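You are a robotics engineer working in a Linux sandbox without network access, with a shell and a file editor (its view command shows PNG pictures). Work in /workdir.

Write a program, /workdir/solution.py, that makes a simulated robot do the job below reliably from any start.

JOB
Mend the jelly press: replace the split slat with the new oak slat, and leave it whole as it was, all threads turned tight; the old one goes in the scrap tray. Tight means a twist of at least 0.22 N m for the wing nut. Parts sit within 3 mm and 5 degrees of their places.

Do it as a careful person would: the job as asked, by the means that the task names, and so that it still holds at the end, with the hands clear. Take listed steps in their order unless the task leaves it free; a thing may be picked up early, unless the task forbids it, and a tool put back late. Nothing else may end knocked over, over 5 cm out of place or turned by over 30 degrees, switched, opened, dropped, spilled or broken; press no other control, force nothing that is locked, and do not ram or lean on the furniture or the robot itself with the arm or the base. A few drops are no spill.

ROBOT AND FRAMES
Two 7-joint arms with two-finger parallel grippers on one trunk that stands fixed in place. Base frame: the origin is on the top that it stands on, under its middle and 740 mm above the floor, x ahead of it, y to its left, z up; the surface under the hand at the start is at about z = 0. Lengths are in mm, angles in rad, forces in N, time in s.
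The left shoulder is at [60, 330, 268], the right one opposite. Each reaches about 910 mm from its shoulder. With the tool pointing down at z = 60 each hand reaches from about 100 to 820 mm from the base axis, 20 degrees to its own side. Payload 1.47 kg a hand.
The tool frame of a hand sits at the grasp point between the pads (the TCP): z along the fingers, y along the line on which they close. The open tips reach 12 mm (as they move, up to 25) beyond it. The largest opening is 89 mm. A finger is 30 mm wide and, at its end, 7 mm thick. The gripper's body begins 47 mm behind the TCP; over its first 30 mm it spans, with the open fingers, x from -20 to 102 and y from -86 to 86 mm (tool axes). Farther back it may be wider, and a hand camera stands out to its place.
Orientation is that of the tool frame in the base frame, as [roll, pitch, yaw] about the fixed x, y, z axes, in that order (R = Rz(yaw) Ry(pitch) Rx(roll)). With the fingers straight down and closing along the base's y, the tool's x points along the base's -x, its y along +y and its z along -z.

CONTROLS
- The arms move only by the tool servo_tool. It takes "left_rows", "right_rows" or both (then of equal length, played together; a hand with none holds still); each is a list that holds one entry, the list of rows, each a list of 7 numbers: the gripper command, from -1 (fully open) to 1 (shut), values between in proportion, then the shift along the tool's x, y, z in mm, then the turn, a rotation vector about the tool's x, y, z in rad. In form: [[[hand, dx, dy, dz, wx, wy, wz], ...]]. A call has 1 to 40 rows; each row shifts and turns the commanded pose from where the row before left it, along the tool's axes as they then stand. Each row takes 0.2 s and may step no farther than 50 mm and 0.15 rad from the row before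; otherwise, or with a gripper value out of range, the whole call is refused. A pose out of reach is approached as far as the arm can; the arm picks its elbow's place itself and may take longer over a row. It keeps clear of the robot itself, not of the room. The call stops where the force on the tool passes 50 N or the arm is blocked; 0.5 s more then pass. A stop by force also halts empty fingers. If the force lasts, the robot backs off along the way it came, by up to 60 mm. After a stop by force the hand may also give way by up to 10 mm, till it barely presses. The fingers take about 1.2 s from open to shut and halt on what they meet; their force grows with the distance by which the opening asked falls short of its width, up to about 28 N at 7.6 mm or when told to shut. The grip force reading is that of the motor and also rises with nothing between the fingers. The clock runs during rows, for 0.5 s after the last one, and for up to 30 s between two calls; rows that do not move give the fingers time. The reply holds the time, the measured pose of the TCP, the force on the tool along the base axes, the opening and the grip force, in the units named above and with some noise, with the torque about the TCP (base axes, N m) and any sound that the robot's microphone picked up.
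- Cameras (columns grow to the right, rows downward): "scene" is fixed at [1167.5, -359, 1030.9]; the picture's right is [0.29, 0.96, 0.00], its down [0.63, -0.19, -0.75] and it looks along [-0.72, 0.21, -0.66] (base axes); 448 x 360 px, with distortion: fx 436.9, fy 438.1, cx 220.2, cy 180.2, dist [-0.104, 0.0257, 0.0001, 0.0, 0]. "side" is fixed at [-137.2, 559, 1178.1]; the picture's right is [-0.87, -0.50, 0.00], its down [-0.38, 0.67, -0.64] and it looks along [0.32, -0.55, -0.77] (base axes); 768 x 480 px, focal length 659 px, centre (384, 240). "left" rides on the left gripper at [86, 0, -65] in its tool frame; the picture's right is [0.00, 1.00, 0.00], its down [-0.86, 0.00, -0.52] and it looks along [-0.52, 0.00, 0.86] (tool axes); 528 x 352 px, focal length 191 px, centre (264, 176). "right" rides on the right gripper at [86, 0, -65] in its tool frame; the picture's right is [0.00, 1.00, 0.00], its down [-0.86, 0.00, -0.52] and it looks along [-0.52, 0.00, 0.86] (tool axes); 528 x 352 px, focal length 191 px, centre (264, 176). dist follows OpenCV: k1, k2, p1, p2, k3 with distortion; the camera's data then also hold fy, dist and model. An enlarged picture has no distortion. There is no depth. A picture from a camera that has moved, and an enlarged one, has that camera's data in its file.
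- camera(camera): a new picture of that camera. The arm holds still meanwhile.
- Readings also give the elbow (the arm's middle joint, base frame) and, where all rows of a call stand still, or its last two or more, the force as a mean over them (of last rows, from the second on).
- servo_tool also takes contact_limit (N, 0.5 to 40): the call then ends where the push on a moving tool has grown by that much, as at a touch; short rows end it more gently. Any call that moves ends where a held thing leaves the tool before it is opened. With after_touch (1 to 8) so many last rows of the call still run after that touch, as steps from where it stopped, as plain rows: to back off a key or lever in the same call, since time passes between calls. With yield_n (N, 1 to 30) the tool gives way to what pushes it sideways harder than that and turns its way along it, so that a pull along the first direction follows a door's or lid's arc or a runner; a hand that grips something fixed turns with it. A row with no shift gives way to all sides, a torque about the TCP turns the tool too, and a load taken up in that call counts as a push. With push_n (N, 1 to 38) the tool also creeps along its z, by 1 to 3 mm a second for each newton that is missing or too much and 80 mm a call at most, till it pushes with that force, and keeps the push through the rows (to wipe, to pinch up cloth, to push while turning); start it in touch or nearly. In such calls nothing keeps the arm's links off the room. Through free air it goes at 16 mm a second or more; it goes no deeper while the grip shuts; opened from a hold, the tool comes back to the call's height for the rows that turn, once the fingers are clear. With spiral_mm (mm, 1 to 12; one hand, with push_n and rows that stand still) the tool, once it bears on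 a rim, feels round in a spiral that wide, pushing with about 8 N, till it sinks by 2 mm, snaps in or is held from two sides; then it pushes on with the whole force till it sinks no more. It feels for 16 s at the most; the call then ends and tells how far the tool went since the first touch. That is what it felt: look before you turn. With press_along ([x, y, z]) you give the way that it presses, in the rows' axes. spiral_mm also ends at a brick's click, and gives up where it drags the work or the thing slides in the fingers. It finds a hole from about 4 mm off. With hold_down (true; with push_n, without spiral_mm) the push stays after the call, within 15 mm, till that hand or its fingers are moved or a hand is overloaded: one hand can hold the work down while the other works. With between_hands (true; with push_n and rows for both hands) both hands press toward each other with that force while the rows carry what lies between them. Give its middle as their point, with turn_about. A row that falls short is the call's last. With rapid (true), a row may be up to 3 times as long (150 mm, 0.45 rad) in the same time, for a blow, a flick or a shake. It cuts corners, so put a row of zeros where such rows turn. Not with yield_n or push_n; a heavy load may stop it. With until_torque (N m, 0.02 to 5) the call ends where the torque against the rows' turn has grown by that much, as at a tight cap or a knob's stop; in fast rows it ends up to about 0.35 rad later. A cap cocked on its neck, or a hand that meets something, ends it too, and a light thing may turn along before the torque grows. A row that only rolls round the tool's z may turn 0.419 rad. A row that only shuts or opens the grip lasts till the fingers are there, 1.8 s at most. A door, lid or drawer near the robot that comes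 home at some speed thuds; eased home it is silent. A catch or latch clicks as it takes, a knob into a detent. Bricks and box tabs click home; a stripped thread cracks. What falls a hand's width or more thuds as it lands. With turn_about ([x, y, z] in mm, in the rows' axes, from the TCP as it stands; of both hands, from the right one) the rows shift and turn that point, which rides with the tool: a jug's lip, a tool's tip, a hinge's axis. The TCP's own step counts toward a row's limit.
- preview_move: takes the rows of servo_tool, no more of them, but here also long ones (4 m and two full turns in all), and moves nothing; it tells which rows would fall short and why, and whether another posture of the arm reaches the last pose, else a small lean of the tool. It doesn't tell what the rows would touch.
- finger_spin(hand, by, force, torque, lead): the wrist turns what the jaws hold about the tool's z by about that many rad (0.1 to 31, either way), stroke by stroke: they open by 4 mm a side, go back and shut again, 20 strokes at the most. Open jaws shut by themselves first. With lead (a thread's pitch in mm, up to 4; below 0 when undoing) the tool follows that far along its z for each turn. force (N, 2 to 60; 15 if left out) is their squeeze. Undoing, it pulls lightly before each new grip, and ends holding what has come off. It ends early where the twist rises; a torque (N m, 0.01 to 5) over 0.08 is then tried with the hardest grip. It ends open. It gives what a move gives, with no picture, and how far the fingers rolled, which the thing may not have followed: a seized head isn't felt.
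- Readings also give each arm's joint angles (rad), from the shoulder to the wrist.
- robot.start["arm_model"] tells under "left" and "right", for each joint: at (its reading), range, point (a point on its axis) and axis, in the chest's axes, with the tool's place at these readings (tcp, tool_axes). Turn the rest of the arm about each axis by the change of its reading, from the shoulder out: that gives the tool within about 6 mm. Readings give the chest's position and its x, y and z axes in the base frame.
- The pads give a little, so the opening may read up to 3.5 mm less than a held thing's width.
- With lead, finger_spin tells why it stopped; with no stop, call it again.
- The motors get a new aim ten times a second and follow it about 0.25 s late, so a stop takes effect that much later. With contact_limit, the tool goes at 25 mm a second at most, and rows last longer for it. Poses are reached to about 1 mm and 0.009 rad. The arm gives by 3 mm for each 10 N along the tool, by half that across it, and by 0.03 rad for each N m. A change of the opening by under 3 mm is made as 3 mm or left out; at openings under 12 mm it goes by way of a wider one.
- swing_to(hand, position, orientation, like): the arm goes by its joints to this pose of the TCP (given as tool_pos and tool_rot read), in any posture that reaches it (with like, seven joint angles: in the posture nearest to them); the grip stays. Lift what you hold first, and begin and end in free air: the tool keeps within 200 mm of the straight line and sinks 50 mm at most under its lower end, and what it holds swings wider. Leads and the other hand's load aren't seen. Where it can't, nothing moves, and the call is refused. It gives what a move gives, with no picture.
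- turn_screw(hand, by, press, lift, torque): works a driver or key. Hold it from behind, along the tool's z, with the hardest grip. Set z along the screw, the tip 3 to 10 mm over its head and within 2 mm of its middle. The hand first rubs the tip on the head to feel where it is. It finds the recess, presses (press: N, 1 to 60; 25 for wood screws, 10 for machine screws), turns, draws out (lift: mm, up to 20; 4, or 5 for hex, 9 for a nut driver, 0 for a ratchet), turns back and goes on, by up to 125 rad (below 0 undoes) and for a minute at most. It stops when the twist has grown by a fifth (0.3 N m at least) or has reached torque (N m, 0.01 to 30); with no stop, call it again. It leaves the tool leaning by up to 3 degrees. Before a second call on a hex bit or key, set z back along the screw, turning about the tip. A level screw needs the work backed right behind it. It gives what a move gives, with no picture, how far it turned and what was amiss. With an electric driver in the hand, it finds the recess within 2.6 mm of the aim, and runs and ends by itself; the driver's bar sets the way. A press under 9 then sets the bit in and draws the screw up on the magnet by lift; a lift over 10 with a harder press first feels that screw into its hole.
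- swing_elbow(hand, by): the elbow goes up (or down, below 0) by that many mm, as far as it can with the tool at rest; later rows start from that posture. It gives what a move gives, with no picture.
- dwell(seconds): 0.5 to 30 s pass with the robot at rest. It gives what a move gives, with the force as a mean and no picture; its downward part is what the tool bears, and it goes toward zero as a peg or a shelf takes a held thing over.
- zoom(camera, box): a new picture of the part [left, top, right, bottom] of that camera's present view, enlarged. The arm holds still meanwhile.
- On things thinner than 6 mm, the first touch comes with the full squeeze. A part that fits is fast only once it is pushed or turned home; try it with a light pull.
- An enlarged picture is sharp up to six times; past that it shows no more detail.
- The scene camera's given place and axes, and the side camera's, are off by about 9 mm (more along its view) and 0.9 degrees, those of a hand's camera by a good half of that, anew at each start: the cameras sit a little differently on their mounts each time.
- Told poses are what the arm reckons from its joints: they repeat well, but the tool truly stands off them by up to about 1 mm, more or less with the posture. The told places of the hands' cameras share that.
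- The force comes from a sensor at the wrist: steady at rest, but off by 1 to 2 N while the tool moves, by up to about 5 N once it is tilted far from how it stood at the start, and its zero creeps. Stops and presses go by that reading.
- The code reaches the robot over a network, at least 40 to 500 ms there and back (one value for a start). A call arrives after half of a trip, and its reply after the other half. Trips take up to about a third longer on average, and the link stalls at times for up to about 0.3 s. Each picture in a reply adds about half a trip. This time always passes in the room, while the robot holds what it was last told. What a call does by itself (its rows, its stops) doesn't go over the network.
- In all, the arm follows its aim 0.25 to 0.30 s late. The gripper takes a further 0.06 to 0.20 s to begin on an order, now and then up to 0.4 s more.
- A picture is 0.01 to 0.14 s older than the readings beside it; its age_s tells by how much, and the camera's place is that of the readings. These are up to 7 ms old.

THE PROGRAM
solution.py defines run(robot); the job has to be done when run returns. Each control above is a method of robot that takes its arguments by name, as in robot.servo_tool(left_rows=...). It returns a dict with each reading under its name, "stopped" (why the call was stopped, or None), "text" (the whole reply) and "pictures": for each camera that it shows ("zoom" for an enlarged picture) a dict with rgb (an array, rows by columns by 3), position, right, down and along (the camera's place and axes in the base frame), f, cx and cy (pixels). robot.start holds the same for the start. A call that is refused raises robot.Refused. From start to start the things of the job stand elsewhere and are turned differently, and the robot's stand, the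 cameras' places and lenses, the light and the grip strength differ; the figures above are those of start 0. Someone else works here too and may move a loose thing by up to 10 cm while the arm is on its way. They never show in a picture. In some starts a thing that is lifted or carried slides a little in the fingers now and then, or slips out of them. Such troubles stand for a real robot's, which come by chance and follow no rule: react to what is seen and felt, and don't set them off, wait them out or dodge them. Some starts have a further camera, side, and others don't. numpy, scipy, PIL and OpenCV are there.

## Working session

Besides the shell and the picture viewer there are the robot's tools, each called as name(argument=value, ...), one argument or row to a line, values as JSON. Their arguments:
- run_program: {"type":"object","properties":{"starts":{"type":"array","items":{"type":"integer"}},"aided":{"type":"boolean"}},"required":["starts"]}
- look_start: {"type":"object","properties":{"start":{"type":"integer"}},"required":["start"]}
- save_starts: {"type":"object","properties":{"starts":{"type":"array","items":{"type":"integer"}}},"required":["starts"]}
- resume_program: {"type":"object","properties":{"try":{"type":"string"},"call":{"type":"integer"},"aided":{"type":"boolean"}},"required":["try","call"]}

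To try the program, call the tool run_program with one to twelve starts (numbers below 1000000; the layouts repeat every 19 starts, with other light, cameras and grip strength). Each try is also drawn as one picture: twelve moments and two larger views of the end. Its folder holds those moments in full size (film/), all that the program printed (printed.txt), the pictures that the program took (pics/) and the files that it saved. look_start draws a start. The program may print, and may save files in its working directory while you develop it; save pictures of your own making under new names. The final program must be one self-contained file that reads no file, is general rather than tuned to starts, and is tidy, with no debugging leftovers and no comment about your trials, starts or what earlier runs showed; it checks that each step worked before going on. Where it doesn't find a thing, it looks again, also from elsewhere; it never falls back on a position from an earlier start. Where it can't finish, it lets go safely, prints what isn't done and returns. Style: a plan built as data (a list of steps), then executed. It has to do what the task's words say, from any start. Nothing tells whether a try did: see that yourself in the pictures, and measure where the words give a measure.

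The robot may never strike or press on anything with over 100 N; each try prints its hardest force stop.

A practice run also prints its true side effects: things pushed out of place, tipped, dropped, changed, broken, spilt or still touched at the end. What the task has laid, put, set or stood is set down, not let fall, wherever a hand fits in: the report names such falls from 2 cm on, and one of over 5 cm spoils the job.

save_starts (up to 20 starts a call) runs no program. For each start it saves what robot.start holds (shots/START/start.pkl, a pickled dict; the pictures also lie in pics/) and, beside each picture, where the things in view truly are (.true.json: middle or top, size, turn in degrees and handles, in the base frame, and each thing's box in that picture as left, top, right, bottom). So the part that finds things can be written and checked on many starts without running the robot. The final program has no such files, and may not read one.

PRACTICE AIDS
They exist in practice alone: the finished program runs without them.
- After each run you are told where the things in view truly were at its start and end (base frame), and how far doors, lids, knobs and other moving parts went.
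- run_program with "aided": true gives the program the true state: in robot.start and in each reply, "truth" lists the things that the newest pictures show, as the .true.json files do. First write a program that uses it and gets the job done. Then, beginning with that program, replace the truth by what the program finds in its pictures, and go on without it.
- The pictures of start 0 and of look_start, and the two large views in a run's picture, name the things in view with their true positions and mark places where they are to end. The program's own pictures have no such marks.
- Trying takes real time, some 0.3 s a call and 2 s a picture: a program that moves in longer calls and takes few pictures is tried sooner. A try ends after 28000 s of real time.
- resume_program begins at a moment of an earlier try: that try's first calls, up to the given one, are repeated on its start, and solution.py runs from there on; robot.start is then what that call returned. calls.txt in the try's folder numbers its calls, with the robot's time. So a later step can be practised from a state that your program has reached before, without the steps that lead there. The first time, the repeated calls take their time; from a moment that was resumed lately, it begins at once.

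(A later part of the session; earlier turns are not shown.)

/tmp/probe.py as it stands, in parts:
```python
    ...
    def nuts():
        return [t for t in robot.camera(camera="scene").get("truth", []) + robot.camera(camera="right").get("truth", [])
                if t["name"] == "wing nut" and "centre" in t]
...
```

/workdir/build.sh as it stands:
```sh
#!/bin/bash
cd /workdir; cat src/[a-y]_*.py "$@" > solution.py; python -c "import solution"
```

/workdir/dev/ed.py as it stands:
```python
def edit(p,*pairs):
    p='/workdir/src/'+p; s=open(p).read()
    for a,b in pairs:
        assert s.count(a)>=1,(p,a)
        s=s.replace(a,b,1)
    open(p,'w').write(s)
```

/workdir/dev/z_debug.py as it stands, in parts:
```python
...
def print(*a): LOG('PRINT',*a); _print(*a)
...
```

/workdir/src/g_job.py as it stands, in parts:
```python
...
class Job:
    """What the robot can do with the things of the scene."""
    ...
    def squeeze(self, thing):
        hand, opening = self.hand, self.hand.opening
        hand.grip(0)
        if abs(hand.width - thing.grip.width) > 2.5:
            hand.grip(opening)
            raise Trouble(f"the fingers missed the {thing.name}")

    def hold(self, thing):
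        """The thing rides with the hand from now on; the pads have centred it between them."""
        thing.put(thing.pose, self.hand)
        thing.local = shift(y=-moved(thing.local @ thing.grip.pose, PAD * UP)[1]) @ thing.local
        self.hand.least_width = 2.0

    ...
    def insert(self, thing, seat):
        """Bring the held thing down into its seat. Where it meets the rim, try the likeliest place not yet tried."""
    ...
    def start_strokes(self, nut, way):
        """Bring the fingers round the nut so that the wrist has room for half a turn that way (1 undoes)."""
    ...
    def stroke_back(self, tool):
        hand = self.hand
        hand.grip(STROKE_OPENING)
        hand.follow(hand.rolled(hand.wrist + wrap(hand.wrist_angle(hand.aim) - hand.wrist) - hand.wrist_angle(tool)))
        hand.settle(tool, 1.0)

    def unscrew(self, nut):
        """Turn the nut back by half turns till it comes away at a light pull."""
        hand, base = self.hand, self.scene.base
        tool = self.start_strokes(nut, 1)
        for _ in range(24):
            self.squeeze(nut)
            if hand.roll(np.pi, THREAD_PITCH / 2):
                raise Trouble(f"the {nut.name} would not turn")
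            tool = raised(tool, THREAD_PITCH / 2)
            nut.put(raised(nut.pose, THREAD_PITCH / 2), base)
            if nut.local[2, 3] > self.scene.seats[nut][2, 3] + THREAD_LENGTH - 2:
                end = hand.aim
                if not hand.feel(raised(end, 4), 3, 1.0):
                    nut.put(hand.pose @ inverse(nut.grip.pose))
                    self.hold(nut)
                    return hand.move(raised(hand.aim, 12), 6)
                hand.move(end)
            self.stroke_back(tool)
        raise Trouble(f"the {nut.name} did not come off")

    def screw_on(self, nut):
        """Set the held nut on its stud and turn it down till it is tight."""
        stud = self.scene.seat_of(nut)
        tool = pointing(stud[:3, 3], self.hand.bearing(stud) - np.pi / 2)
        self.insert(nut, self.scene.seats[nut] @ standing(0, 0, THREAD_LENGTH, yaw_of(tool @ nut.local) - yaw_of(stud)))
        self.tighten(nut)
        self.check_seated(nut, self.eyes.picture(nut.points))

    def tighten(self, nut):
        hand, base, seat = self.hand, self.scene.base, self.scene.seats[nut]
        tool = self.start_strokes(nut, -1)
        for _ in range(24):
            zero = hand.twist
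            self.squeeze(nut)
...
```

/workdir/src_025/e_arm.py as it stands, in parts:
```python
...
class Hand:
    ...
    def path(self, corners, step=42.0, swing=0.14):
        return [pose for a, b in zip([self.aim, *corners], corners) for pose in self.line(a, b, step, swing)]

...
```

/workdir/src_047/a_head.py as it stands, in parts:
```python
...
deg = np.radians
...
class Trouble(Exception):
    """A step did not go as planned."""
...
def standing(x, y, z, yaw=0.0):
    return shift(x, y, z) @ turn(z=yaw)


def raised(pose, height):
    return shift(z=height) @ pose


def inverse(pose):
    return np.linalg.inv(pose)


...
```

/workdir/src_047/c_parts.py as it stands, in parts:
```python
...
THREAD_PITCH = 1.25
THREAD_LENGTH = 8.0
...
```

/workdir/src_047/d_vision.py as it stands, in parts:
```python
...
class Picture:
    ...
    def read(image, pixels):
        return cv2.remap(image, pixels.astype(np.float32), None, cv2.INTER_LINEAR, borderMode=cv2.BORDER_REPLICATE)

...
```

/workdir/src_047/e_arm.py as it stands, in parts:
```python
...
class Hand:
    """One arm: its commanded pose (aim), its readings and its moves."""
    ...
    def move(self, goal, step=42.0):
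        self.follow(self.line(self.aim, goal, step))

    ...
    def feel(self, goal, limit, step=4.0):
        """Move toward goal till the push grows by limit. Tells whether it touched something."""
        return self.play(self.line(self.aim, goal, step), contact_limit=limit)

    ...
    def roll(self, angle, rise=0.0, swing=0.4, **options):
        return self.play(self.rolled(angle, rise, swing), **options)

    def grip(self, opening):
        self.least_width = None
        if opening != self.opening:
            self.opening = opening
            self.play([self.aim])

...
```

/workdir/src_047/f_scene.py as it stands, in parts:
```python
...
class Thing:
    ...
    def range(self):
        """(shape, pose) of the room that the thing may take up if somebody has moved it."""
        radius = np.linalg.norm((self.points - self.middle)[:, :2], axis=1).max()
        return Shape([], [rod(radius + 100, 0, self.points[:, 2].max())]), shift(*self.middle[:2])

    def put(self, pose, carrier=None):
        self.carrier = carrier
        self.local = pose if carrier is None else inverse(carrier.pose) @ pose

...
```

resume_program(
  try="047_start227",
  call=208,
  aided=true,
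)

```text
start 227: the program ran to its end; ended at 377 s after 6 calls; force stops 0; side effects: jp nut1 is still touched; picture: runs/051_start227/film.png
truly, at the start (base frame, mm): jelly press base middle [350.0, 89.0, 109.0], turned -111.0 degrees; oak slat middle [296.0, -70.0, 52.0], turned -87.0 degrees; oak slat middle [306.0, 77.0, 68.0], turned -75.0 degrees; oak slat middle [321.0, 53.0, 68.0], turned -39.0 degrees; oak slat middle [347.0, 43.0, 68.0], turned -3.0 degrees; oak slat middle [375.0, 50.0, 68.0], turned 33.0 degrees; oak slat middle [393.0, 72.0, 68.0], turned 69.0 degrees; oak slat middle [395.0, 101.0, 68.0], turned 105.0 degrees; oak slat middle [325.0, 128.0, 68.0], turned -147.0 degrees; cage hoop middle [350.0, 89.0, 104.0], turned -111.0 degrees; filling collar middle [350.0, 89.0, 123.0], turned -111.0 degrees; press yoke middle [350.0, 89.0, 183.0], turned -111.0 degrees; wing nut middle [382.0, 170.0, 202.0], turned -111.0 degrees; wing nut middle [318.0, 8.0, 202.0], turned -111.0 degrees; split slat middle [307.0, 106.0, 68.0], turned -111.0 degrees; scrap tray inside top [410.0, -127.0, 16.0], turned -87.0 degrees
truly, at the end (base frame, mm): jelly press base middle [339.0, 88.0, 109.0], turned -118.0 degrees; oak slat middle [296.0, -70.0, 52.0], turned -87.0 degrees; oak slat middle [294.0, 81.0, 68.0], turned -82.0 degrees; oak slat middle [306.0, 56.0, 68.0], turned -46.0 degrees; oak slat middle [331.0, 42.0, 68.0], turned -10.0 degrees; oak slat middle [359.0, 47.0, 68.0], turned 26.0 degrees; oak slat middle [380.0, 66.0, 68.0], turned 62.0 degrees; oak slat middle [385.0, 94.0, 68.0], turned 98.0 degrees; oak slat middle [319.0, 129.0, 68.0], turned -154.0 degrees; cage hoop middle [339.0, 87.0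, 105.0], turned -119.0 degrees; filling collar middle [339.0, 87.0, 124.0], turned -119.0 degrees; press yoke middle [339.0, 88.0, 183.0], turned -118.0 degrees; wing nut middle [449.0, -21.0, 23.0], turned 52.0 degrees; wing nut middle [298.0, 11.0, 209.0], turned 38.0 degrees; split slat middle [299.0, 109.0, 68.0], turned -118.0 degrees; scrap tray inside top [410.0, -127.0, 16.0], turned -87.0 degrees
start 371.1 [318.6, 6.5, 227.4] [3.14, -0.011, -1.955] J7 2.786 F [0.4, -0.6, -0.4] T [0.1, 0.06, 0.0] w 46.1 None
     jelly press base [350.0, 89.0, 109.0] -111.0 0
     wing nut [449.0, -21.0, 23.0] 52.0 0
     wing nut [318.0, 8.0, 209.0] 52.0 0
squeezed 373.8 [318.2, 6.8, 227.3] [3.14, -0.009, -1.956] J7 2.787 F [-0.9, 0.6, -0.5] T [0.09, 0.01, -0.02] w 16.0 None
     jelly press base [350.0, 89.0, 109.0] -111.0 0
     wing nut [449.0, -21.0, 23.0] 52.0 0
     wing nut [318.0, 7.0, 209.0] 49.0 0
rolled 376.5 [322.6, 6.7, 228.6] [3.136, -0.004, 0.213] J7 0.644 F [1.3, -1.5, -0.5] T [0.03, 0.06, 0.02] w 0.0 stopped in row 6 (right hand): the held thing left the tool; the commanded pose is now the measured one
     jelly press base [339.0, 88.0, 109.0] -118.0 0
     wing nut [449.0, -21.0, 23.0] 52.0 0
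     wing nut [298.0, 11.0, 209.0] 38.0 0
```

```bash
cd /workdir && cat > /tmp/probe2.py <<'EOF'


def run(robot):
    hand = Hand(robot, "right")
    hand.opening = 46.0
    def show(tag):
        r = hand.reply
        print(tag, r["clock"], r["right_tool_pos"], "yaw %.0f" % np.degrees(r["right_tool_rot"][2]), "F", r["right_wrist_force"], "T", r["right_ft_torque"], "w", r["right_grip_width"], r["right_grip_force"], r.get("stopped"))
    def truth():
        r = robot.zoom(camera="right", box=[214, 120, 314, 220])
        print("     ", [(t["name"][:5], t["centre"], t["yaw"], t["tilt"]) for t in r.get("truth", []) if t["name"] in ("wing nut", "jelly press base") and t["centre"][2] > 100])
    show("start"); truth()
    hand.grip(0); show("squeezed"); truth()
    for k in range(8):
        hand.roll(0.39, THREAD_PITCH / 16); show("rolled"); truth()
EOF
./build.sh /tmp/probe2.py; grep -n "NUT\b\|NUT =\|THREAD\|PAD\b" src/c_parts.py src/a_head.py | head -30; sed -n '/^NUT_SHAPE/,/^$/p;/^NUT =/,/^$/p' src/c_parts.py
```

```text
src/c_parts.py:8:THREAD_PITCH = 1.25
src/c_parts.py:9:THREAD_LENGTH = 8.0
src/c_parts.py:10:PAD = 16.0
src/c_parts.py:116:    return grip._replace(pose=grip.pose @ shift(z=PAD) @ turn(y=deg(lean)) @ shift(z=-PAD))
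src/c_parts.py:135:NUT = Kind(nut_shape(), is_brass, 2, [(0, 0), (55, 0), (95, 14), (95, -14), (118, 0), (150, 0), (180, 0)],
NUT = Kind(nut_shape(), is_brass, 2, [(0, 0), (55, 0), (95, 14), (95, -14), (118, 0), (150, 0), (180, 0)],
           [Grip(from_above(28), 32, 16.7, (0, 10, 20)), Grip(from_above(24, 90), 50, 37.3, (55,)),
            Grip(from_above(27.5, 90), 50, 37.3, (0, 20, 40, 94, 115, 135))],
           Fitting((0.05, 0.05, 5, 0.01, 0.01, 0.3), 30, 6, 1.0))
YOKE = Kind(yoke_shape(), is_red, 2, [(0, 0), (20, 90), (39, 90), (86, 0)],
            [Grip(from_above(126, 90), 46, 18, (0, 20, 45))],
            Fitting((3, 3, 5, 0.03, 0.03, 0.3), 42, 26, 1.2))
HOOP = Kind(HOOP_SHAPE, is_red, 0, RING_RESTS,
            [Grip(shift(y=-47.2) @ from_above(30), 38, 19)],
            Fitting((3, 3, 5, 0.05, 0.05, 1e-6), 32, 12, 1.5))
COLLAR = Kind(COLLAR_SHAPE, is_grey, 0, RING_RESTS,
              [Grip(shift(0, -48.5, 38.5) @ turn(x=deg(11)) @ DOWN, 26, 5.3)],
              Fitting((3, 3, 5, 0.05, 0.05, 1e-6), 28, 7, 1.2))
```

resume_program(
  try="047_start227",
  call=208,
  aided=true,
)

```text
start 227: the program ran to its end; ended at 386 s after 19 calls; force stops 0; side effects: none; picture: runs/052_start227/film.png
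truly, at the start (base frame, mm): jelly press base middle [350.0, 89.0, 109.0], turned -111.0 degrees; oak slat middle [296.0, -70.0, 52.0], turned -87.0 degrees; oak slat middle [306.0, 77.0, 68.0], turned -75.0 degrees; oak slat middle [321.0, 53.0, 68.0], turned -39.0 degrees; oak slat middle [347.0, 43.0, 68.0], turned -3.0 degrees; oak slat middle [375.0, 50.0, 68.0], turned 33.0 degrees; oak slat middle [393.0, 72.0, 68.0], turned 69.0 degrees; oak slat middle [395.0, 101.0, 68.0], turned 105.0 degrees; oak slat middle [325.0, 128.0, 68.0], turned -147.0 degrees; cage hoop middle [350.0, 89.0, 104.0], turned -111.0 degrees; filling collar middle [350.0, 89.0, 123.0], turned -111.0 degrees; press yoke middle [350.0, 89.0, 183.0], turned -111.0 degrees; wing nut middle [382.0, 170.0, 202.0], turned -111.0 degrees; wing nut middle [318.0, 8.0, 202.0], turned -111.0 degrees; split slat middle [307.0, 106.0, 68.0], turned -111.0 degrees; scrap tray inside top [410.0, -127.0, 16.0], turned -87.0 degrees
truly, at the end (base frame, mm): jelly press base middle [341.0, 89.0, 109.0], turned -117.0 degrees; oak slat middle [296.0, -70.0, 52.0], turned -87.0 degrees; oak slat middle [296.0, 81.0, 68.0], turned -81.0 degrees; oak slat middle [309.0, 56.0, 68.0], turned -45.0 degrees; oak slat middle [334.0, 43.0, 68.0], turned -9.0 degrees; oak slat middle [362.0, 48.0, 68.0], turned 27.0 degrees; oak slat middle [382.0, 68.0, 68.0], turned 63.0 degrees; oak slat middle [386.0, 96.0, 68.0], turned 99.0 degrees; oak slat middle [373.0, 121.0, 68.0], turned 136.0 degrees; oak slat middle [348.0, 134.0, 68.0], turned 171.0 degrees; oak slat middle [320.0, 129.0, 68.0], turned -153.0 degrees; cage hoop middle [341.0, 89.0, 104.0], turned -117.0 degrees; filling collar middle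 [341.0, 89.0, 123.0], turned -117.0 degrees; press yoke middle [341.0, 89.0, 183.0], turned -117.0 degrees; wing nut middle [449.0, -20.0, 23.0], turned 52.0 degrees; wing nut middle [302.0, 11.0, 209.0], turned 45.0 degrees
start 371.1 [318.6, 6.5, 227.4] yaw -112 F [0.4, -0.6, -0.4] T [0.1, 0.06, 0.0] w 46.1 0.0 None
      [('jelly', [350.0, 89.0, 109.0], -111.0, 0), ('wing ', [318.0, 8.0, 209.0], 52.0, 0)]
squeezed 373.1 [318.2, 6.8, 227.2] yaw -112 F [-0.5, 0.4, -0.4] T [0.07, 0.06, -0.02] w 16.0 27.8 None
      [('jelly', [350.0, 89.0, 109.0], -111.0, 0), ('wing ', [318.0, 7.0, 209.0], 49.0, 0)]
rolled 374.6 [318.4, 5.7, 227.1] yaw -92 F [-2.0, -1.3, 0.1] T [0.08, 0.06, -0.98] w 25.9 27.9 None
      [('jelly', [350.0, 89.0, 109.0], -111.0, 0), ('wing ', [318.0, 7.0, 210.0], 51.0, 0)]
rolled 376.0 [321.0, 0.1, 227.0] yaw -69 F [1.0, -13.5, 2.5] T [-0.17, 0.03, -0.87] w 33.6 27.6 None
      [('jelly', [350.0, 89.0, 109.0], -111.0, 0), ('wing ', [318.0, 8.0, 210.0], 51.0, 0)]
rolled 377.4 [319.2, -4.7, 225.0] yaw -46 F [-4.5, -24.0, 1.1] T [-0.25, -0.07, -0.01] w 26.9 26.5 None
      [('jelly', [345.0, 90.0, 109.0], -114.0, 0), ('wing ', [310.0, 11.0, 210.0], 48.0, 0)]
rolled 379.6 [323.5, 2.2, 227.3] yaw -23 F [0.5, -0.9, -0.1] T [0.11, 0.06, 0.01] w 0.0 19.6 stopped in row 1 (right hand): the held thing left the tool; the commanded pose is now the measured one
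      [('jelly', [341.0, 89.0, 109.0], -117.0, 0), ('wing ', [302.0, 11.0, 209.0], 45.0, 0)]
rolled 381.0 [324.3, 2.2, 227.8] yaw -0 F [2.3, -0.1, -0.1] T [0.03, -0.01, -0.01] w 0.0 17.8 None
      [('jelly', [341.0, 89.0, 109.0], -117.0, 0), ('wing ', [302.0, 11.0, 209.0], 45.0, 0)]
rolled 382.4 [323.6, 1.8, 227.2] yaw 22 F [0.6, -0.2, -0.2] T [0.04, 0.09, 0.0] w 0.0 19.1 None
      [('jelly', [341.0, 89.0, 109.0], -117.0, 0), ('wing ', [302.0, 11.0, 209.0], 45.0, 0)]
rolled 383.9 [323.5, 2.1, 227.2] yaw 44 F [0.7, -0.2, -0.3] T [0.04, 0.11, 0.01] w 0.0 18.6 None
      [('jelly', [341.0, 89.0, 109.0], -117.0, 0), ('wing ', [302.0, 11.0, 209.0], 45.0, 0)]
rolled 385.3 [323.3, 2.2, 227.3] yaw 67 F [0.4, -0.7, -0.4] T [0.11, 0.07, 0.01] w 0.0 19.1 None
      [('jelly', [341.0, 89.0, 109.0], -117.0, 0), ('wing ', [302.0, 11.0, 209.0], 45.0, 0)]
```

```bash
cd /workdir && cat > /tmp/probe2.py <<'EOF'


def run(robot):
    hand = Hand(robot, "right")
    hand.opening = 46.0
    def show(tag):
        r = hand.reply
        print(tag, r["clock"], r["right_tool_pos"], "yaw %.0f" % np.degrees(r["right_tool_rot"][2]), "F", r["right_wrist_force"], "Tz", r["right_ft_torque"][2], "w", r["right_grip_width"], (r.get("stopped") or "")[:60], end="")
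        r = robot.zoom(camera="right", box=[214, 120, 314, 220])
        print("  ", [(t["centre"], t["yaw"], t["tilt"]) for t in r.get("truth", []) if t["name"] in ("wing nut",) and t["centre"][2] > 100])
    show("start")
    hand.grip(0); show("squeezed")
    end = hand.aim
    for lim in (3, 6, 10):
        s = hand.feel(raised(hand.aim, 4), lim, 1.0); show("pull %d" % lim)
        if not s: break
    hand.move(end); show("back")
    for k in range(3):
        hand.roll(-0.2); show("back roll")
    for k in range(8):
        s = hand.roll(0.2, 0.04, until_torque=0.2); show("roll")
        if s: break
EOF
./build.sh /tmp/probe2.py
```

```text
(no output)
```

resume_program(
  try="047_start227",
  call=208,
  aided=true,
)

```text
start 227: the program ran to its end; ended at 397 s after 33 calls; force stops 0; side effects: jp nut1 is still touched; picture: runs/053_start227/film.png
truly, at the start (base frame, mm): jelly press base middle [350.0, 89.0, 109.0], turned -111.0 degrees; oak slat middle [296.0, -70.0, 52.0], turned -87.0 degrees; oak slat middle [306.0, 77.0, 68.0], turned -75.0 degrees; oak slat middle [321.0, 53.0, 68.0], turned -39.0 degrees; oak slat middle [347.0, 43.0, 68.0], turned -3.0 degrees; oak slat middle [375.0, 50.0, 68.0], turned 33.0 degrees; oak slat middle [393.0, 72.0, 68.0], turned 69.0 degrees; oak slat middle [395.0, 101.0, 68.0], turned 105.0 degrees; oak slat middle [325.0, 128.0, 68.0], turned -147.0 degrees; cage hoop middle [350.0, 89.0, 104.0], turned -111.0 degrees; filling collar middle [350.0, 89.0, 123.0], turned -111.0 degrees; press yoke middle [350.0, 89.0, 183.0], turned -111.0 degrees; wing nut middle [382.0, 170.0, 202.0], turned -111.0 degrees; wing nut middle [318.0, 8.0, 202.0], turned -111.0 degrees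; split slat middle [307.0, 106.0, 68.0], turned -111.0 degrees; scrap tray inside top [410.0, -127.0, 16.0], turned -87.0 degrees
truly, at the end (base frame, mm): jelly press base middle [350.0, 88.0, 109.0], turned -111.0 degrees; oak slat middle [296.0, -70.0, 52.0], turned -87.0 degrees; oak slat middle [305.0, 77.0, 68.0], turned -75.0 degrees; oak slat middle [321.0, 53.0, 68.0], turned -39.0 degrees; oak slat middle [347.0, 43.0, 68.0], turned -3.0 degrees; oak slat middle [375.0, 50.0, 68.0], turned 33.0 degrees; oak slat middle [393.0, 72.0, 68.0], turned 69.0 degrees; oak slat middle [394.0, 100.0, 68.0], turned 105.0 degrees; oak slat middle [379.0, 124.0, 68.0], turned 141.0 degrees; oak slat middle [353.0, 134.0, 68.0], turned 177.0 degrees; oak slat middle [325.0, 127.0, 68.0], turned -147.0 degrees; cage hoop middle [350.0, 88.0, 104.0], turned -111.0 degrees; filling collar middle [350.0, 88.0, 123.0], turned -111.0 degrees; press yoke middle [350.0, 88.0, 183.0], turned -111.0 degrees; wing nut middle [449.0, -21.0, 23.0], turned 52.0 degrees; wing nut middle [318.0, 7.0, 210.0], turned 106.0 degrees
start 371.1 [318.6, 6.5, 227.4] yaw -112 F [0.4, -0.6, -0.4] Tz 0.0 w 46.1    [([318.0, 8.0, 209.0], 52.0, 0)]
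squeezed 373.1 [318.2, 6.8, 227.2] yaw -112 F [-0.8, 0.4, -0.4] Tz -0.01 w 16.0    [([318.0, 7.0, 209.0], 49.0, 0)]
pull 3 375.1 [318.2, 6.8, 227.2] yaw -112 F [-0.3, -0.3, -0.3] Tz 0.0 w 16.0 stopped in row 4 (right hand): the force on the tool changed   [([318.0, 7.0, 209.0], 49.0, 0)]
pull 6 377.2 [318.2, 6.8, 227.3] yaw -112 F [0.8, -0.5, -0.4] Tz 0.01 w 16.0 stopped in row 4 (right hand): the force on the tool changed   [([318.0, 7.0, 209.0], 49.0, 0)]
pull 10 379.2 [318.7, 6.6, 231.4] yaw -112 F [0.2, -0.5, 0.0] Tz 0.0 w 16.0    [([319.0, 7.0, 214.0], 49.0, 0)]
back 380.6 [318.7, 6.7, 227.3] yaw -112 F [-0.4, -0.3, -0.3] Tz 0.0 w 16.0    [([319.0, 7.0, 210.0], 49.0, 0)]
back roll 382.1 [318.6, 6.7, 227.1] yaw -123 F [-0.4, -0.2, -0.2] Tz 0.0 w 16.0    [([319.0, 7.0, 210.0], 38.0, 0)]
back roll 383.6 [318.1, 6.7, 227.1] yaw -135 F [-2.0, 1.7, -0.1] Tz 0.04 w 16.0    [([318.0, 7.0, 209.0], 26.0, 0)]
back roll 385.3 [318.0, 6.9, 227.2] yaw -146 F [-3.4, 0.7, 1.5] Tz 0.04 w 16.0    [([318.0, 7.0, 209.0], 15.0, 0)]
roll 386.7 [318.2, 6.8, 227.2] yaw -135 F [-3.6, 1.1, 0.5] Tz -0.02 w 16.0    [([318.0, 7.0, 209.0], 26.0, 0)]
roll 388.2 [318.6, 6.4, 227.3] yaw -124 F [-0.8, 1.0, -0.4] Tz 0.01 w 16.0    [([319.0, 7.0, 210.0], 37.0, 0)]
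roll 389.6 [318.4, 6.7, 227.3] yaw -112 F [0.5, -0.3, -0.2] Tz 0.0 w 16.0    [([319.0, 7.0, 209.0], 49.0, 0)]
roll 391.1 [318.5, 6.5, 227.3] yaw -100 F [0.2, -0.1, -0.1] Tz 0.0 w 16.0    [([318.0, 7.0, 209.0], 60.0, 0)]
roll 392.5 [319.1, 6.1, 227.6] yaw -89 F [-0.6, 0.9, -0.4] Tz 0.0 w 16.0    [([319.0, 7.0, 210.0], 72.0, 1)]
roll 393.9 [319.0, 6.2, 227.6] yaw -78 F [0.4, -0.2, -0.7] Tz 0.01 w 16.0    [([319.0, 7.0, 210.0], 84.0, 0)]
roll 395.3 [319.0, 6.3, 227.6] yaw -66 F [0.5, 0.1, 0.2] Tz 0.01 w 16.0    [([318.0, 7.0, 210.0], 95.0, 1)]
roll 396.8 [319.0, 6.2, 227.6] yaw -55 F [0.1, -0.5, -0.3] Tz 0.0 w 16.0    [([318.0, 7.0, 210.0], 106.0, 1)]
```

```bash
cd /workdir && cat > /tmp/probe2.py <<'EOF'


def run(robot):
    hand = Hand(robot, "right")
    hand.opening = 46.0
    def show(tag):
        r = hand.reply
        print(tag, r["clock"], r["right_tool_pos"], "yaw %.0f" % np.degrees(r["right_tool_rot"][2]), "F", r["right_wrist_force"], "Tz", r["right_ft_torque"][2], "w", r["right_grip_width"], (r.get("stopped") or "")[:60], end="")
        r = robot.zoom(camera="right", box=[214, 120, 314, 220])
        print("  ", [(t["centre"], t["yaw"], t["tilt"]) for t in r.get("truth", []) if t["name"] in ("wing nut",) and t["centre"][2] > 100])
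    show("start")
    hand.grip(0); show("squeezed")
    hand.roll(-1.0); show("wound back")
    hand.roll(np.pi, THREAD_PITCH / 2, 0.25, until_torque=0.15); show("roll")
    for k in range(8):
        if hand.width < 18 and abs(hand.twist) < 0.1: break
        hand.roll(-0.1); show("ease")
    end = hand.aim
    for lim in (3, 6, 8, 10, 12):
        s = hand.feel(raised(hand.aim, 8), lim, 1.0); show("pull %d" % lim)
        if not s: break
EOF
./build.sh /tmp/probe2.py
```

```text
(no output)
```

resume_program(
  try="047_start227",
  call=208,
  aided=true,
)

```text
start 227: the program ran to its end; ended at 385 s after 11 calls; force stops 0; side effects: jp nut1 is still touched; picture: runs/054_start227/film.png
truly, at the start (base frame, mm): jelly press base middle [350.0, 89.0, 109.0], turned -111.0 degrees; oak slat middle [296.0, -70.0, 52.0], turned -87.0 degrees; oak slat middle [306.0, 77.0, 68.0], turned -75.0 degrees; oak slat middle [321.0, 53.0, 68.0], turned -39.0 degrees; oak slat middle [347.0, 43.0, 68.0], turned -3.0 degrees; oak slat middle [375.0, 50.0, 68.0], turned 33.0 degrees; oak slat middle [393.0, 72.0, 68.0], turned 69.0 degrees; oak slat middle [395.0, 101.0, 68.0], turned 105.0 degrees; oak slat middle [325.0, 128.0, 68.0], turned -147.0 degrees; cage hoop middle [350.0, 89.0, 104.0], turned -111.0 degrees; filling collar middle [350.0, 89.0, 123.0], turned -111.0 degrees; press yoke middle [350.0, 89.0, 183.0], turned -111.0 degrees; wing nut middle [382.0, 170.0, 202.0], turned -111.0 degrees; wing nut middle [318.0, 8.0, 202.0], turned -111.0 degrees; split slat middle [307.0, 106.0, 68.0], turned -111.0 degrees; scrap tray inside top [410.0, -127.0, 16.0], turned -87.0 degrees
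truly, at the end (base frame, mm): jelly press base middle [350.0, 88.0, 109.0], turned -111.0 degrees; oak slat middle [296.0, -70.0, 52.0], turned -87.0 degrees; oak slat middle [305.0, 77.0, 68.0], turned -75.0 degrees; oak slat middle [321.0, 53.0, 68.0], turned -39.0 degrees; oak slat middle [347.0, 42.0, 68.0], turned -3.0 degrees; oak slat middle [375.0, 50.0, 68.0], turned 33.0 degrees; oak slat middle [393.0, 72.0, 68.0], turned 69.0 degrees; oak slat middle [394.0, 100.0, 68.0], turned 105.0 degrees; oak slat middle [379.0, 124.0, 68.0], turned 141.0 degrees; oak slat middle [352.0, 134.0, 68.0], turned 177.0 degrees; oak slat middle [325.0, 127.0, 68.0], turned -147.0 degrees; cage hoop middle [350.0, 88.0, 104.0], turned -111.0 degrees; filling collar middle [350.0, 88.0, 123.0], turned -111.0 degrees; press yoke middle [350.0, 88.0, 183.0], turned -111.0 degrees; wing nut middle [449.0, -21.0, 23.0], turned 52.0 degrees; wing nut middle [318.0, 6.0, 218.0], turned 172.0 degrees
start 371.1 [318.6, 6.5, 227.4] yaw -112 F [0.4, -0.6, -0.4] Tz 0.0 w 46.1    [([318.0, 8.0, 209.0], 52.0, 0)]
squeezed 373.1 [318.2, 6.8, 227.2] yaw -112 F [-0.7, 0.3, -0.4] Tz -0.01 w 16.0    [([318.0, 7.0, 209.0], 49.0, 0)]
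wound back 375.6 [317.5, 7.2, 227.3] yaw -169 F [-3.9, 1.9, 0.1] Tz 0.04 w 16.0    [([318.0, 7.0, 209.0], -8.0, 0)]
roll 379.5 [318.8, 7.3, 227.8] yaw 11 F [3.3, 1.4, 1.6] Tz 0.0 w 16.0    [([318.0, 7.0, 210.0], 172.0, 0)]
pull 3 381.5 [318.9, 7.3, 228.3] yaw 11 F [1.6, 0.3, -0.9] Tz 0.01 w 16.0 stopped in row 4 (right hand): the force on the tool changed   [([318.0, 7.0, 210.0], 172.0, 0)]
pull 6 384.3 [318.6, 6.4, 236.0] yaw 11 F [0.2, -0.4, -0.6] Tz 0.0 w 16.0    [([318.0, 6.0, 218.0], 172.0, 1)]
```

```bash
cd /workdir && python - <<'EOF'
import sys; sys.path.insert(0,'dev')
from ed import edit
edit('g_job.py',
('''        """Turn the nut back by half turns till it comes away at a light pull."""
        hand, base = self.hand, self.scene.base
        tool = self.start_strokes(nut, 1)
        for _ in range(24):
            self.squeeze(nut)
            if hand.roll(np.pi, THREAD_PITCH / 2):
                raise Trouble(f"the {nut.name} would not turn")
            tool = raised(tool, THREAD_PITCH / 2)
            nut.put(raised(nut.pose, THREAD_PITCH / 2), base)
            if nut.local[2, 3] > self.scene.seats[nut][2, 3] + THREAD_LENGTH - 2:
                end = hand.aim
                if not hand.feel(raised(end, 4), 3, 1.0):
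                    nut.put(hand.pose @ inverse(nut.grip.pose))
                    self.hold(nut)
                    return hand.move(raised(hand.aim, 12), 6)
                hand.move(end)
            self.stroke_back(tool)
        raise Trouble(f"the {nut.name} did not come off")
''',
'''        """Turn the nut back by half turns till it comes away at a pull. Where it binds, ease it; don't force it."""
        hand, base = self.hand, self.scene.base
        tool = self.start_strokes(nut, 1)
        for _ in range(24):
            self.squeeze(nut)
            tool = raised(tool, THREAD_PITCH / 2)
            nut.put(raised(nut.pose, THREAD_PITCH / 2), base)
            nearly_off = nut.local[2, 3] > self.scene.seats[nut][2, 3] + THREAD_LENGTH - 2
            binds = hand.roll(np.pi, THREAD_PITCH / 2, 0.25, until_torque=0.15 if nearly_off else 0.8)
            if binds:
                hand.roll(-0.6)
            if nearly_off or binds:
                end = hand.aim
                if not hand.feel(raised(end, 8), 12 if binds else 6, 1.0):
                    nut.put(hand.pose @ inverse(nut.grip.pose))
                    self.hold(nut)
                    return hand.move(raised(hand.aim, 8), 4)
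                hand.move(end)
            if binds:
                raise Trouble(f"the {nut.name} would not turn")
            self.stroke_back(tool)
        raise Trouble(f"the {nut.name} did not come off")
'''))
EOF
cat > /tmp/probe2.py <<'EOF'


def run(robot):
    hand = Hand(robot, "right")
    hand.opening = 46.0
    def show(tag):
        r = hand.reply
        print(tag, r["clock"], r["right_tool_pos"], "yaw %.0f" % np.degrees(r["right_tool_rot"][2]), "F", r["right_wrist_force"], "Tz", r["right_ft_torque"][2], "w", r["right_grip_width"], (r.get("stopped") or "")[:60], end="")
        r = robot.zoom(camera="right", box=[214, 120, 314, 220])
        print("  ", [(t["centre"], t["yaw"], t["tilt"]) for t in r.get("truth", []) if t["name"] in ("wing nut",) and t["centre"][2] > 100])
    show("start")
    hand.grip(0); show("squeezed")
    b = hand.roll(np.pi, THREAD_PITCH / 2, 0.25, until_torque=0.15); show("roll %s" % b)
    hand.roll(-0.6); show("eased")
    s = hand.feel(raised(hand.aim, 8), 12, 1.0); show("pull %s" % s)
    hand.move(raised(hand.aim, 8), 4); show("up")
EOF
./build.sh /tmp/probe2.py
```

```text
(no output)
```

resume_program(
  try="047_start227",
  call=208,
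  aided=true,
)

```text
start 227: the program crashed; ended at 381 s after 10 calls; force stops 0; side effects: jp nut1 is still touched; picture: runs/055_start227/film.png
truly, at the start (base frame, mm): jelly press base middle [350.0, 89.0, 109.0], turned -111.0 degrees; oak slat middle [296.0, -70.0, 52.0], turned -87.0 degrees; oak slat middle [306.0, 77.0, 68.0], turned -75.0 degrees; oak slat middle [321.0, 53.0, 68.0], turned -39.0 degrees; oak slat middle [347.0, 43.0, 68.0], turned -3.0 degrees; oak slat middle [375.0, 50.0, 68.0], turned 33.0 degrees; oak slat middle [393.0, 72.0, 68.0], turned 69.0 degrees; oak slat middle [395.0, 101.0, 68.0], turned 105.0 degrees; oak slat middle [325.0, 128.0, 68.0], turned -147.0 degrees; cage hoop middle [350.0, 89.0, 104.0], turned -111.0 degrees; filling collar middle [350.0, 89.0, 123.0], turned -111.0 degrees; press yoke middle [350.0, 89.0, 183.0], turned -111.0 degrees; wing nut middle [382.0, 170.0, 202.0], turned -111.0 degrees; wing nut middle [318.0, 8.0, 202.0], turned -111.0 degrees; split slat middle [307.0, 106.0, 68.0], turned -111.0 degrees; scrap tray inside top [410.0, -127.0, 16.0], turned -87.0 degrees
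truly, at the end (base frame, mm): jelly press base middle [350.0, 88.0, 109.0], turned -111.0 degrees; oak slat middle [296.0, -70.0, 52.0], turned -87.0 degrees; oak slat middle [305.0, 77.0, 68.0], turned -75.0 degrees; oak slat middle [321.0, 53.0, 68.0], turned -39.0 degrees; oak slat middle [347.0, 43.0, 68.0], turned -3.0 degrees; oak slat middle [375.0, 50.0, 68.0], turned 33.0 degrees; oak slat middle [393.0, 72.0, 68.0], turned 69.0 degrees; oak slat middle [394.0, 100.0, 68.0], turned 105.0 degrees; oak slat middle [379.0, 124.0, 68.0], turned 141.0 degrees; oak slat middle [352.0, 134.0, 68.0], turned 177.0 degrees; oak slat middle [325.0, 127.0, 68.0], turned -147.0 degrees; cage hoop middle [350.0, 88.0, 105.0], turned -111.0 degrees; filling collar middle [350.0, 88.0, 124.0], turned -111.0 degrees; press yoke middle [350.0, 88.0, 183.0], turned -111.0 degrees; wing nut middle [449.0, -21.0, 23.0], turned 52.0 degrees; wing nut middle [318.0, 7.0, 209.0], turned 18.0 degrees
start 371.1 [318.6, 6.5, 227.4] yaw -112 F [0.4, -0.6, -0.4] Tz 0.0 w 46.1    [([318.0, 8.0, 209.0], 52.0, 0)]
squeezed 373.1 [318.2, 6.8, 227.2] yaw -112 F [-0.5, 0.4, -0.4] Tz -0.02 w 16.0    [([318.0, 7.0, 209.0], 49.0, 0)]
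roll True 374.7 [318.3, 7.0, 227.2] yaw -109 F [0.3, 1.3, -0.2] Tz -0.19 w 16.3 stopped in row 2 (right hand): the torque grew by the amount   [([318.0, 7.0, 209.0], 51.0, 0)]
eased 376.7 [318.0, 7.4, 226.9] yaw -143 F [0.9, 0.1, -0.2] Tz 0.01 w 16.0    [([318.0, 7.0, 209.0], 18.0, 0)]
pull True 379.2 [318.0, 7.4, 227.0] yaw -143 F [0.5, 0.0, -0.2] Tz 0.0 w 16.0 stopped in row 6 (right hand): the force on the tool changed   [([318.0, 7.0, 209.0], 18.0, 0)]
Traceback (most recent call last):
  File "solution.py", line 1787, in run
    hand.move(raised(hand.aim, 8), 4); show("up")
    ~~~~~~~~~^^^^^^^^^^^^^^^^^^^^^^^^
  File "solution.py", line 768, in move
    self.follow(self.line(self.aim, goal, step))
    ~~~~~~~~~~~^^^^^^^^^^^^^^^^^^^^^^^^^^^^^^^^^
  File "solution.py", line 763, in follow
    raise Trouble("the arm was held up on its way")
<run_path>.Trouble: the arm was held up on its way
```

```bash
cd /workdir && cat > /tmp/probe2.py <<'EOF'


def run(robot):
    hand = Hand(robot, "right")
    hand.opening = 46.0
    def show(tag):
        r = hand.reply
        print(tag, r["clock"], r["right_tool_pos"], "yaw %.0f" % np.degrees(r["right_tool_rot"][2]), "F", r["right_wrist_force"], "Tz", r["right_ft_torque"][2], "w", r["right_grip_width"], (r.get("stopped") or "")[:60], end="")
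        r = robot.zoom(camera="right", box=[214, 120, 314, 220])
        print("  ", [(t["centre"], t["yaw"], t["tilt"]) for t in r.get("truth", []) if t["name"] in ("wing nut",) and t["centre"][2] > 100])
    show("start")
    hand.grip(0); show("squeezed")
    hand.roll(-1.0); show("wound")
    b = hand.roll(np.pi, -1.5, 0.25, until_torque=0.15); show("roll %s" % b)
    s = hand.feel(raised(hand.aim, 8), 12, 1.0); show("pull %s" % s)
    if not s:
        hand.move(raised(hand.aim, 8), 4); show("up")
EOF
./build.sh /tmp/probe2.py
```

```text
(no output)
```

resume_program(
  try="047_start227",
  call=208,
  aided=true,
)

```text
start 227: the program ran to its end; ended at 385 s after 11 calls; force stops 0; side effects: jp nut1 is still touched; picture: runs/056_start227/film.png
truly, at the start (base frame, mm): jelly press base middle [350.0, 89.0, 109.0], turned -111.0 degrees; oak slat middle [296.0, -70.0, 52.0], turned -87.0 degrees; oak slat middle [306.0, 77.0, 68.0], turned -75.0 degrees; oak slat middle [321.0, 53.0, 68.0], turned -39.0 degrees; oak slat middle [347.0, 43.0, 68.0], turned -3.0 degrees; oak slat middle [375.0, 50.0, 68.0], turned 33.0 degrees; oak slat middle [393.0, 72.0, 68.0], turned 69.0 degrees; oak slat middle [395.0, 101.0, 68.0], turned 105.0 degrees; oak slat middle [325.0, 128.0, 68.0], turned -147.0 degrees; cage hoop middle [350.0, 89.0, 104.0], turned -111.0 degrees; filling collar middle [350.0, 89.0, 123.0], turned -111.0 degrees; press yoke middle [350.0, 89.0, 183.0], turned -111.0 degrees; wing nut middle [382.0, 170.0, 202.0], turned -111.0 degrees; wing nut middle [318.0, 8.0, 202.0], turned -111.0 degrees; split slat middle [307.0, 106.0, 68.0], turned -111.0 degrees; scrap tray inside top [410.0, -127.0, 16.0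], turned -87.0 degrees
truly, at the end (base frame, mm): jelly press base middle [350.0, 88.0, 109.0], turned -111.0 degrees; oak slat middle [296.0, -70.0, 52.0], turned -87.0 degrees; oak slat middle [305.0, 77.0, 68.0], turned -75.0 degrees; oak slat middle [321.0, 53.0, 68.0], turned -39.0 degrees; oak slat middle [347.0, 42.0, 68.0], turned -3.0 degrees; oak slat middle [375.0, 50.0, 68.0], turned 33.0 degrees; oak slat middle [393.0, 72.0, 68.0], turned 69.0 degrees; oak slat middle [394.0, 100.0, 68.0], turned 105.0 degrees; oak slat middle [379.0, 124.0, 68.0], turned 141.0 degrees; oak slat middle [352.0, 134.0, 68.0], turned 177.0 degrees; oak slat middle [325.0, 127.0, 68.0], turned -147.0 degrees; cage hoop middle [350.0, 88.0, 104.0], turned -111.0 degrees; filling collar middle [350.0, 88.0, 123.0], turned -111.0 degrees; press yoke middle [350.0, 88.0, 183.0], turned -111.0 degrees; wing nut middle [449.0, -21.0, 23.0], turned 52.0 degrees; wing nut middle [317.0, 6.0, 223.0], turned 172.0 degrees
start 371.1 [318.6, 6.5, 227.4] yaw -112 F [0.4, -0.6, -0.4] Tz 0.0 w 46.1    [([318.0, 8.0, 209.0], 52.0, 0)]
squeezed 373.1 [318.2, 6.8, 227.2] yaw -112 F [-0.7, 0.3, -0.4] Tz -0.01 w 16.0    [([318.0, 7.0, 209.0], 49.0, 0)]
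wound 375.6 [317.5, 7.2, 227.3] yaw -169 F [-3.9, 1.9, 0.1] Tz 0.04 w 16.0    [([318.0, 7.0, 209.0], -8.0, 0)]
roll False 379.5 [318.9, 7.1, 227.7] yaw 11 F [1.5, 0.5, 4.3] Tz 0.0 w 16.0    [([318.0, 7.0, 210.0], 172.0, 0)]
pull False 382.3 [318.6, 7.0, 232.9] yaw 11 F [2.6, 2.2, -1.5] Tz 0.0 w 16.0    [([318.0, 7.0, 215.0], 172.0, 0)]
up 383.9 [318.4, 6.5, 241.2] yaw 11 F [0.4, -0.2, -0.5] Tz 0.01 w 16.0    [([317.0, 6.0, 223.0], 172.0, 1)]
```

```bash
cd /workdir && python - <<'EOF'
import sys,re; sys.path.insert(0,'dev')
s=open('src/g_job.py').read()
a=s.index('    def unscrew(self, nut):'); b=s.index('    def screw_on(self, nut):')
s=s[:a]+'''    def unscrew(self, nut):
        """Turn the nut back by half turns till it comes away."""
        hand, base = self.hand, self.scene.base
        tool = self.start_strokes(nut, 1)
        for _ in range(24):
            self.squeeze(nut)
            tool = raised(tool, THREAD_PITCH / 2)
            nut.put(raised(nut.pose, THREAD_PITCH / 2), base)
            if nut.local[2, 3] > self.scene.seats[nut][2, 3] + THREAD_LENGTH - 2:
                if self.turn_off(nut):
                    return
            elif hand.roll(np.pi, THREAD_PITCH / 2):
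                raise Trouble(f"the {nut.name} would not turn")
            self.stroke_back(tool)
        raise Trouble(f"the {nut.name} did not come off")

    def turn_off(self, nut):
        """One of the last half turns, then a pull, firmer where the nut binds. Tells whether it came away."""
        hand = self.hand
        binds = hand.roll(np.pi, THREAD_PITCH / 2, 0.25, until_torque=0.15)
        end = hand.aim
        if not hand.feel(raised(end, 12), 12 if binds else 6, 1.0):
            nut.put(hand.pose @ inverse(nut.grip.pose))
            self.hold(nut)
            hand.move(raised(hand.aim, 4))
            return True
        hand.move(end)
        if binds:
            hand.roll(-1.0)
            raise Trouble(f"the {nut.name} bound on its stud")
        return False

'''+s[b:]
open('src/g_job.py','w').write(s)
EOF
cat > /tmp/probe2.py <<'EOF'


def run(robot):
    job = Job(robot); hand = job.hand; scene = job.scene
    hand.opening = 46.0
    def show(tag):
        r = hand.reply
        print(tag, r["clock"], r["right_tool_pos"], "yaw %.0f" % np.degrees(r["right_tool_rot"][2]), "F", r["right_wrist_force"], "Tz", r["right_ft_torque"][2], "w", r["right_grip_width"], (r.get("stopped") or "")[:60], end="")
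        r = robot.zoom(camera="right", box=[214, 120, 314, 220])
        print("  ", [(t["centre"], t["yaw"], t["tilt"]) for t in r.get("truth", []) if t["name"] in ("wing nut",) and t["centre"][2] > 100])
    scene.base.put(standing(350, 89, 12, deg(-111)))
    nut = scene.nuts[1]
    show("start")
    job.squeeze(nut); show("squeezed")
    show("off %s" % job.turn_off(nut))
EOF
./build.sh /tmp/probe2.py
```

```text
(no output)
```

resume_program(
  try="047_start227",
  call=208,
  aided=true,
)

```text
start 227: the program crashed; ended at 371 s after 0 calls; force stops 0; side effects: none; picture: runs/057_start227/film.png
truly, at the start (base frame, mm): jelly press base middle [350.0, 89.0, 109.0], turned -111.0 degrees; oak slat middle [296.0, -70.0, 52.0], turned -87.0 degrees; oak slat middle [306.0, 77.0, 68.0], turned -75.0 degrees; oak slat middle [321.0, 53.0, 68.0], turned -39.0 degrees; oak slat middle [347.0, 43.0, 68.0], turned -3.0 degrees; oak slat middle [375.0, 50.0, 68.0], turned 33.0 degrees; oak slat middle [393.0, 72.0, 68.0], turned 69.0 degrees; oak slat middle [395.0, 101.0, 68.0], turned 105.0 degrees; oak slat middle [325.0, 128.0, 68.0], turned -147.0 degrees; cage hoop middle [350.0, 89.0, 104.0], turned -111.0 degrees; filling collar middle [350.0, 89.0, 123.0], turned -111.0 degrees; press yoke middle [350.0, 89.0, 183.0], turned -111.0 degrees; wing nut middle [382.0, 170.0, 202.0], turned -111.0 degrees; wing nut middle [318.0, 8.0, 202.0], turned -111.0 degrees; split slat middle [307.0, 106.0, 68.0], turned -111.0 degrees; scrap tray inside top [410.0, -127.0, 16.0], turned -87.0 degrees
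truly, at the end (base frame, mm): jelly press base middle [350.0, 89.0, 109.0], turned -111.0 degrees; oak slat middle [296.0, -70.0, 52.0], turned -87.0 degrees; oak slat middle [305.0, 77.0, 68.0], turned -75.0 degrees; oak slat middle [321.0, 53.0, 68.0], turned -39.0 degrees; oak slat middle [347.0, 43.0, 68.0], turned -3.0 degrees; oak slat middle [375.0, 50.0, 68.0], turned 33.0 degrees; oak slat middle [393.0, 72.0, 68.0], turned 69.0 degrees; oak slat middle [394.0, 100.0, 68.0], turned 105.0 degrees; oak slat middle [379.0, 124.0, 68.0], turned 141.0 degrees; oak slat middle [353.0, 134.0, 68.0], turned 177.0 degrees; oak slat middle [325.0, 127.0, 68.0], turned -147.0 degrees; cage hoop middle [350.0, 89.0, 104.0], turned -111.0 degrees; filling collar middle [350.0, 89.0, 123.0], turned -111.0 degrees; press yoke middle [350.0, 89.0, 183.0], turned -111.0 degrees; wing nut middle [449.0, -21.0, 23.0], turned 52.0 degrees; wing nut middle [318.0, 8.0, 209.0], turned 52.0 degrees
Traceback (most recent call last):
  File "solution.py", line 1783, in run
    job = Job(robot); hand = job.hand; scene = job.scene
  File "solution.py", line 1022, in __init__
    self.eyes = Eyes(robot, self.hand)
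                ~~~~^^^^^^^^^^^^^^^^^^
  File "solution.py", line 988, in __init__
    self.view = Picture(robot.start["pictures"][hand.side], self.mount)
                        ~~~~~~~~~~~~~~~~~~~~~~~^^^^^^^^^^^
KeyError: 'right'
```

```bash
cd /workdir && sed -i 's/^    job = Job(robot); hand/    robot.start["pictures"] = robot.camera(camera="right")["pictures"]\n    job = Job(robot); hand/' /tmp/probe2.py && ./build.sh /tmp/probe2.py
```

```text
(no output)
```

resume_program(
  try="047_start227",
  call=208,
  aided=true,
)

```text
start 227: the program ran to its end; ended at 380 s after 8 calls; force stops 0; side effects: jp nut1 is still touched; picture: runs/058_start227/film.png
truly, at the start (base frame, mm): jelly press base middle [350.0, 89.0, 109.0], turned -111.0 degrees; oak slat middle [296.0, -70.0, 52.0], turned -87.0 degrees; oak slat middle [306.0, 77.0, 68.0], turned -75.0 degrees; oak slat middle [321.0, 53.0, 68.0], turned -39.0 degrees; oak slat middle [347.0, 43.0, 68.0], turned -3.0 degrees; oak slat middle [375.0, 50.0, 68.0], turned 33.0 degrees; oak slat middle [393.0, 72.0, 68.0], turned 69.0 degrees; oak slat middle [395.0, 101.0, 68.0], turned 105.0 degrees; oak slat middle [325.0, 128.0, 68.0], turned -147.0 degrees; cage hoop middle [350.0, 89.0, 104.0], turned -111.0 degrees; filling collar middle [350.0, 89.0, 123.0], turned -111.0 degrees; press yoke middle [350.0, 89.0, 183.0], turned -111.0 degrees; wing nut middle [382.0, 170.0, 202.0], turned -111.0 degrees; wing nut middle [318.0, 8.0, 202.0], turned -111.0 degrees; split slat middle [307.0, 106.0, 68.0], turned -111.0 degrees; scrap tray inside top [410.0, -127.0, 16.0], turned -87.0 degrees
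truly, at the end (base frame, mm): jelly press base middle [350.0, 89.0, 109.0], turned -111.0 degrees; oak slat middle [296.0, -70.0, 52.0], turned -87.0 degrees; oak slat middle [305.0, 77.0, 68.0], turned -75.0 degrees; oak slat middle [321.0, 53.0, 68.0], turned -39.0 degrees; oak slat middle [347.0, 43.0, 68.0], turned -3.0 degrees; oak slat middle [375.0, 50.0, 68.0], turned 33.0 degrees; oak slat middle [393.0, 72.0, 68.0], turned 69.0 degrees; oak slat middle [394.0, 100.0, 68.0], turned 105.0 degrees; oak slat middle [379.0, 124.0, 68.0], turned 141.0 degrees; oak slat middle [353.0, 134.0, 68.0], turned 177.0 degrees; oak slat middle [325.0, 127.0, 68.0], turned -147.0 degrees; cage hoop middle [350.0, 89.0, 104.0], turned -111.0 degrees; filling collar middle [350.0, 89.0, 123.0], turned -111.0 degrees; press yoke middle [350.0, 89.0, 183.0], turned -111.0 degrees; wing nut middle [449.0, -21.0, 23.0], turned 52.0 degrees; wing nut middle [318.0, 7.0, 225.0], turned 52.0 degrees
start 371.1 [318.6, 6.5, 227.4] yaw -112 F [0.4, -0.6, -0.4] Tz 0.0 w 46.1    [([318.0, 8.0, 209.0], 52.0, 0)]
squeezed 373.7 [318.2, 6.8, 227.3] yaw -112 F [-0.6, 0.3, -0.4] Tz -0.02 w 16.0    [([318.0, 7.0, 209.0], 49.0, 0)]
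off True 379.5 [318.3, 6.9, 243.0] yaw -108 F [0.7, -0.5, -0.1] Tz 0.01 w 16.0    [([318.0, 7.0, 225.0], 52.0, 0)]
```

```bash
cd /workdir && ./build.sh && python dev/lint.py; cp solution.py clean_059.py; rm -rf src_059; cp -r src src_059; diff clean_047.py solution.py
```

```text
1645c1645
<         """Turn the nut back by half turns till it comes away at a light pull."""
---
>         """Turn the nut back by half turns till it comes away."""
1650,1651d1649
<             if hand.roll(np.pi, THREAD_PITCH / 2):
<                 raise Trouble(f"the {nut.name} would not turn")
1655,1660c1653,1656
<                 end = hand.aim
<                 if not hand.feel(raised(end, 4), 3, 1.0):
<                     nut.put(hand.pose @ inverse(nut.grip.pose))
<                     self.hold(nut)
<                     return hand.move(raised(hand.aim, 12), 6)
<                 hand.move(end)
---
>                 if self.turn_off(nut):
>                     return
>             elif hand.roll(np.pi, THREAD_PITCH / 2):
>                 raise Trouble(f"the {nut.name} would not turn")
1662a1659,1674
> 
>     def turn_off(self, nut):
>         """One of the last half turns, then a pull, firmer where the nut binds. Tells whether it came away."""
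>         hand = self.hand
>         binds = hand.roll(np.pi, THREAD_PITCH / 2, 0.25, until_torque=0.15)
>         end = hand.aim
>         if not hand.feel(raised(end, 12), 12 if binds else 6, 1.0):
>             nut.put(hand.pose @ inverse(nut.grip.pose))
>             self.hold(nut)
>             hand.move(raised(hand.aim, 4))
>             return True
>         hand.move(end)
>         if binds:
>             hand.roll(-1.0)
>             raise Trouble(f"the {nut.name} bound on its stud")
>         return False
```

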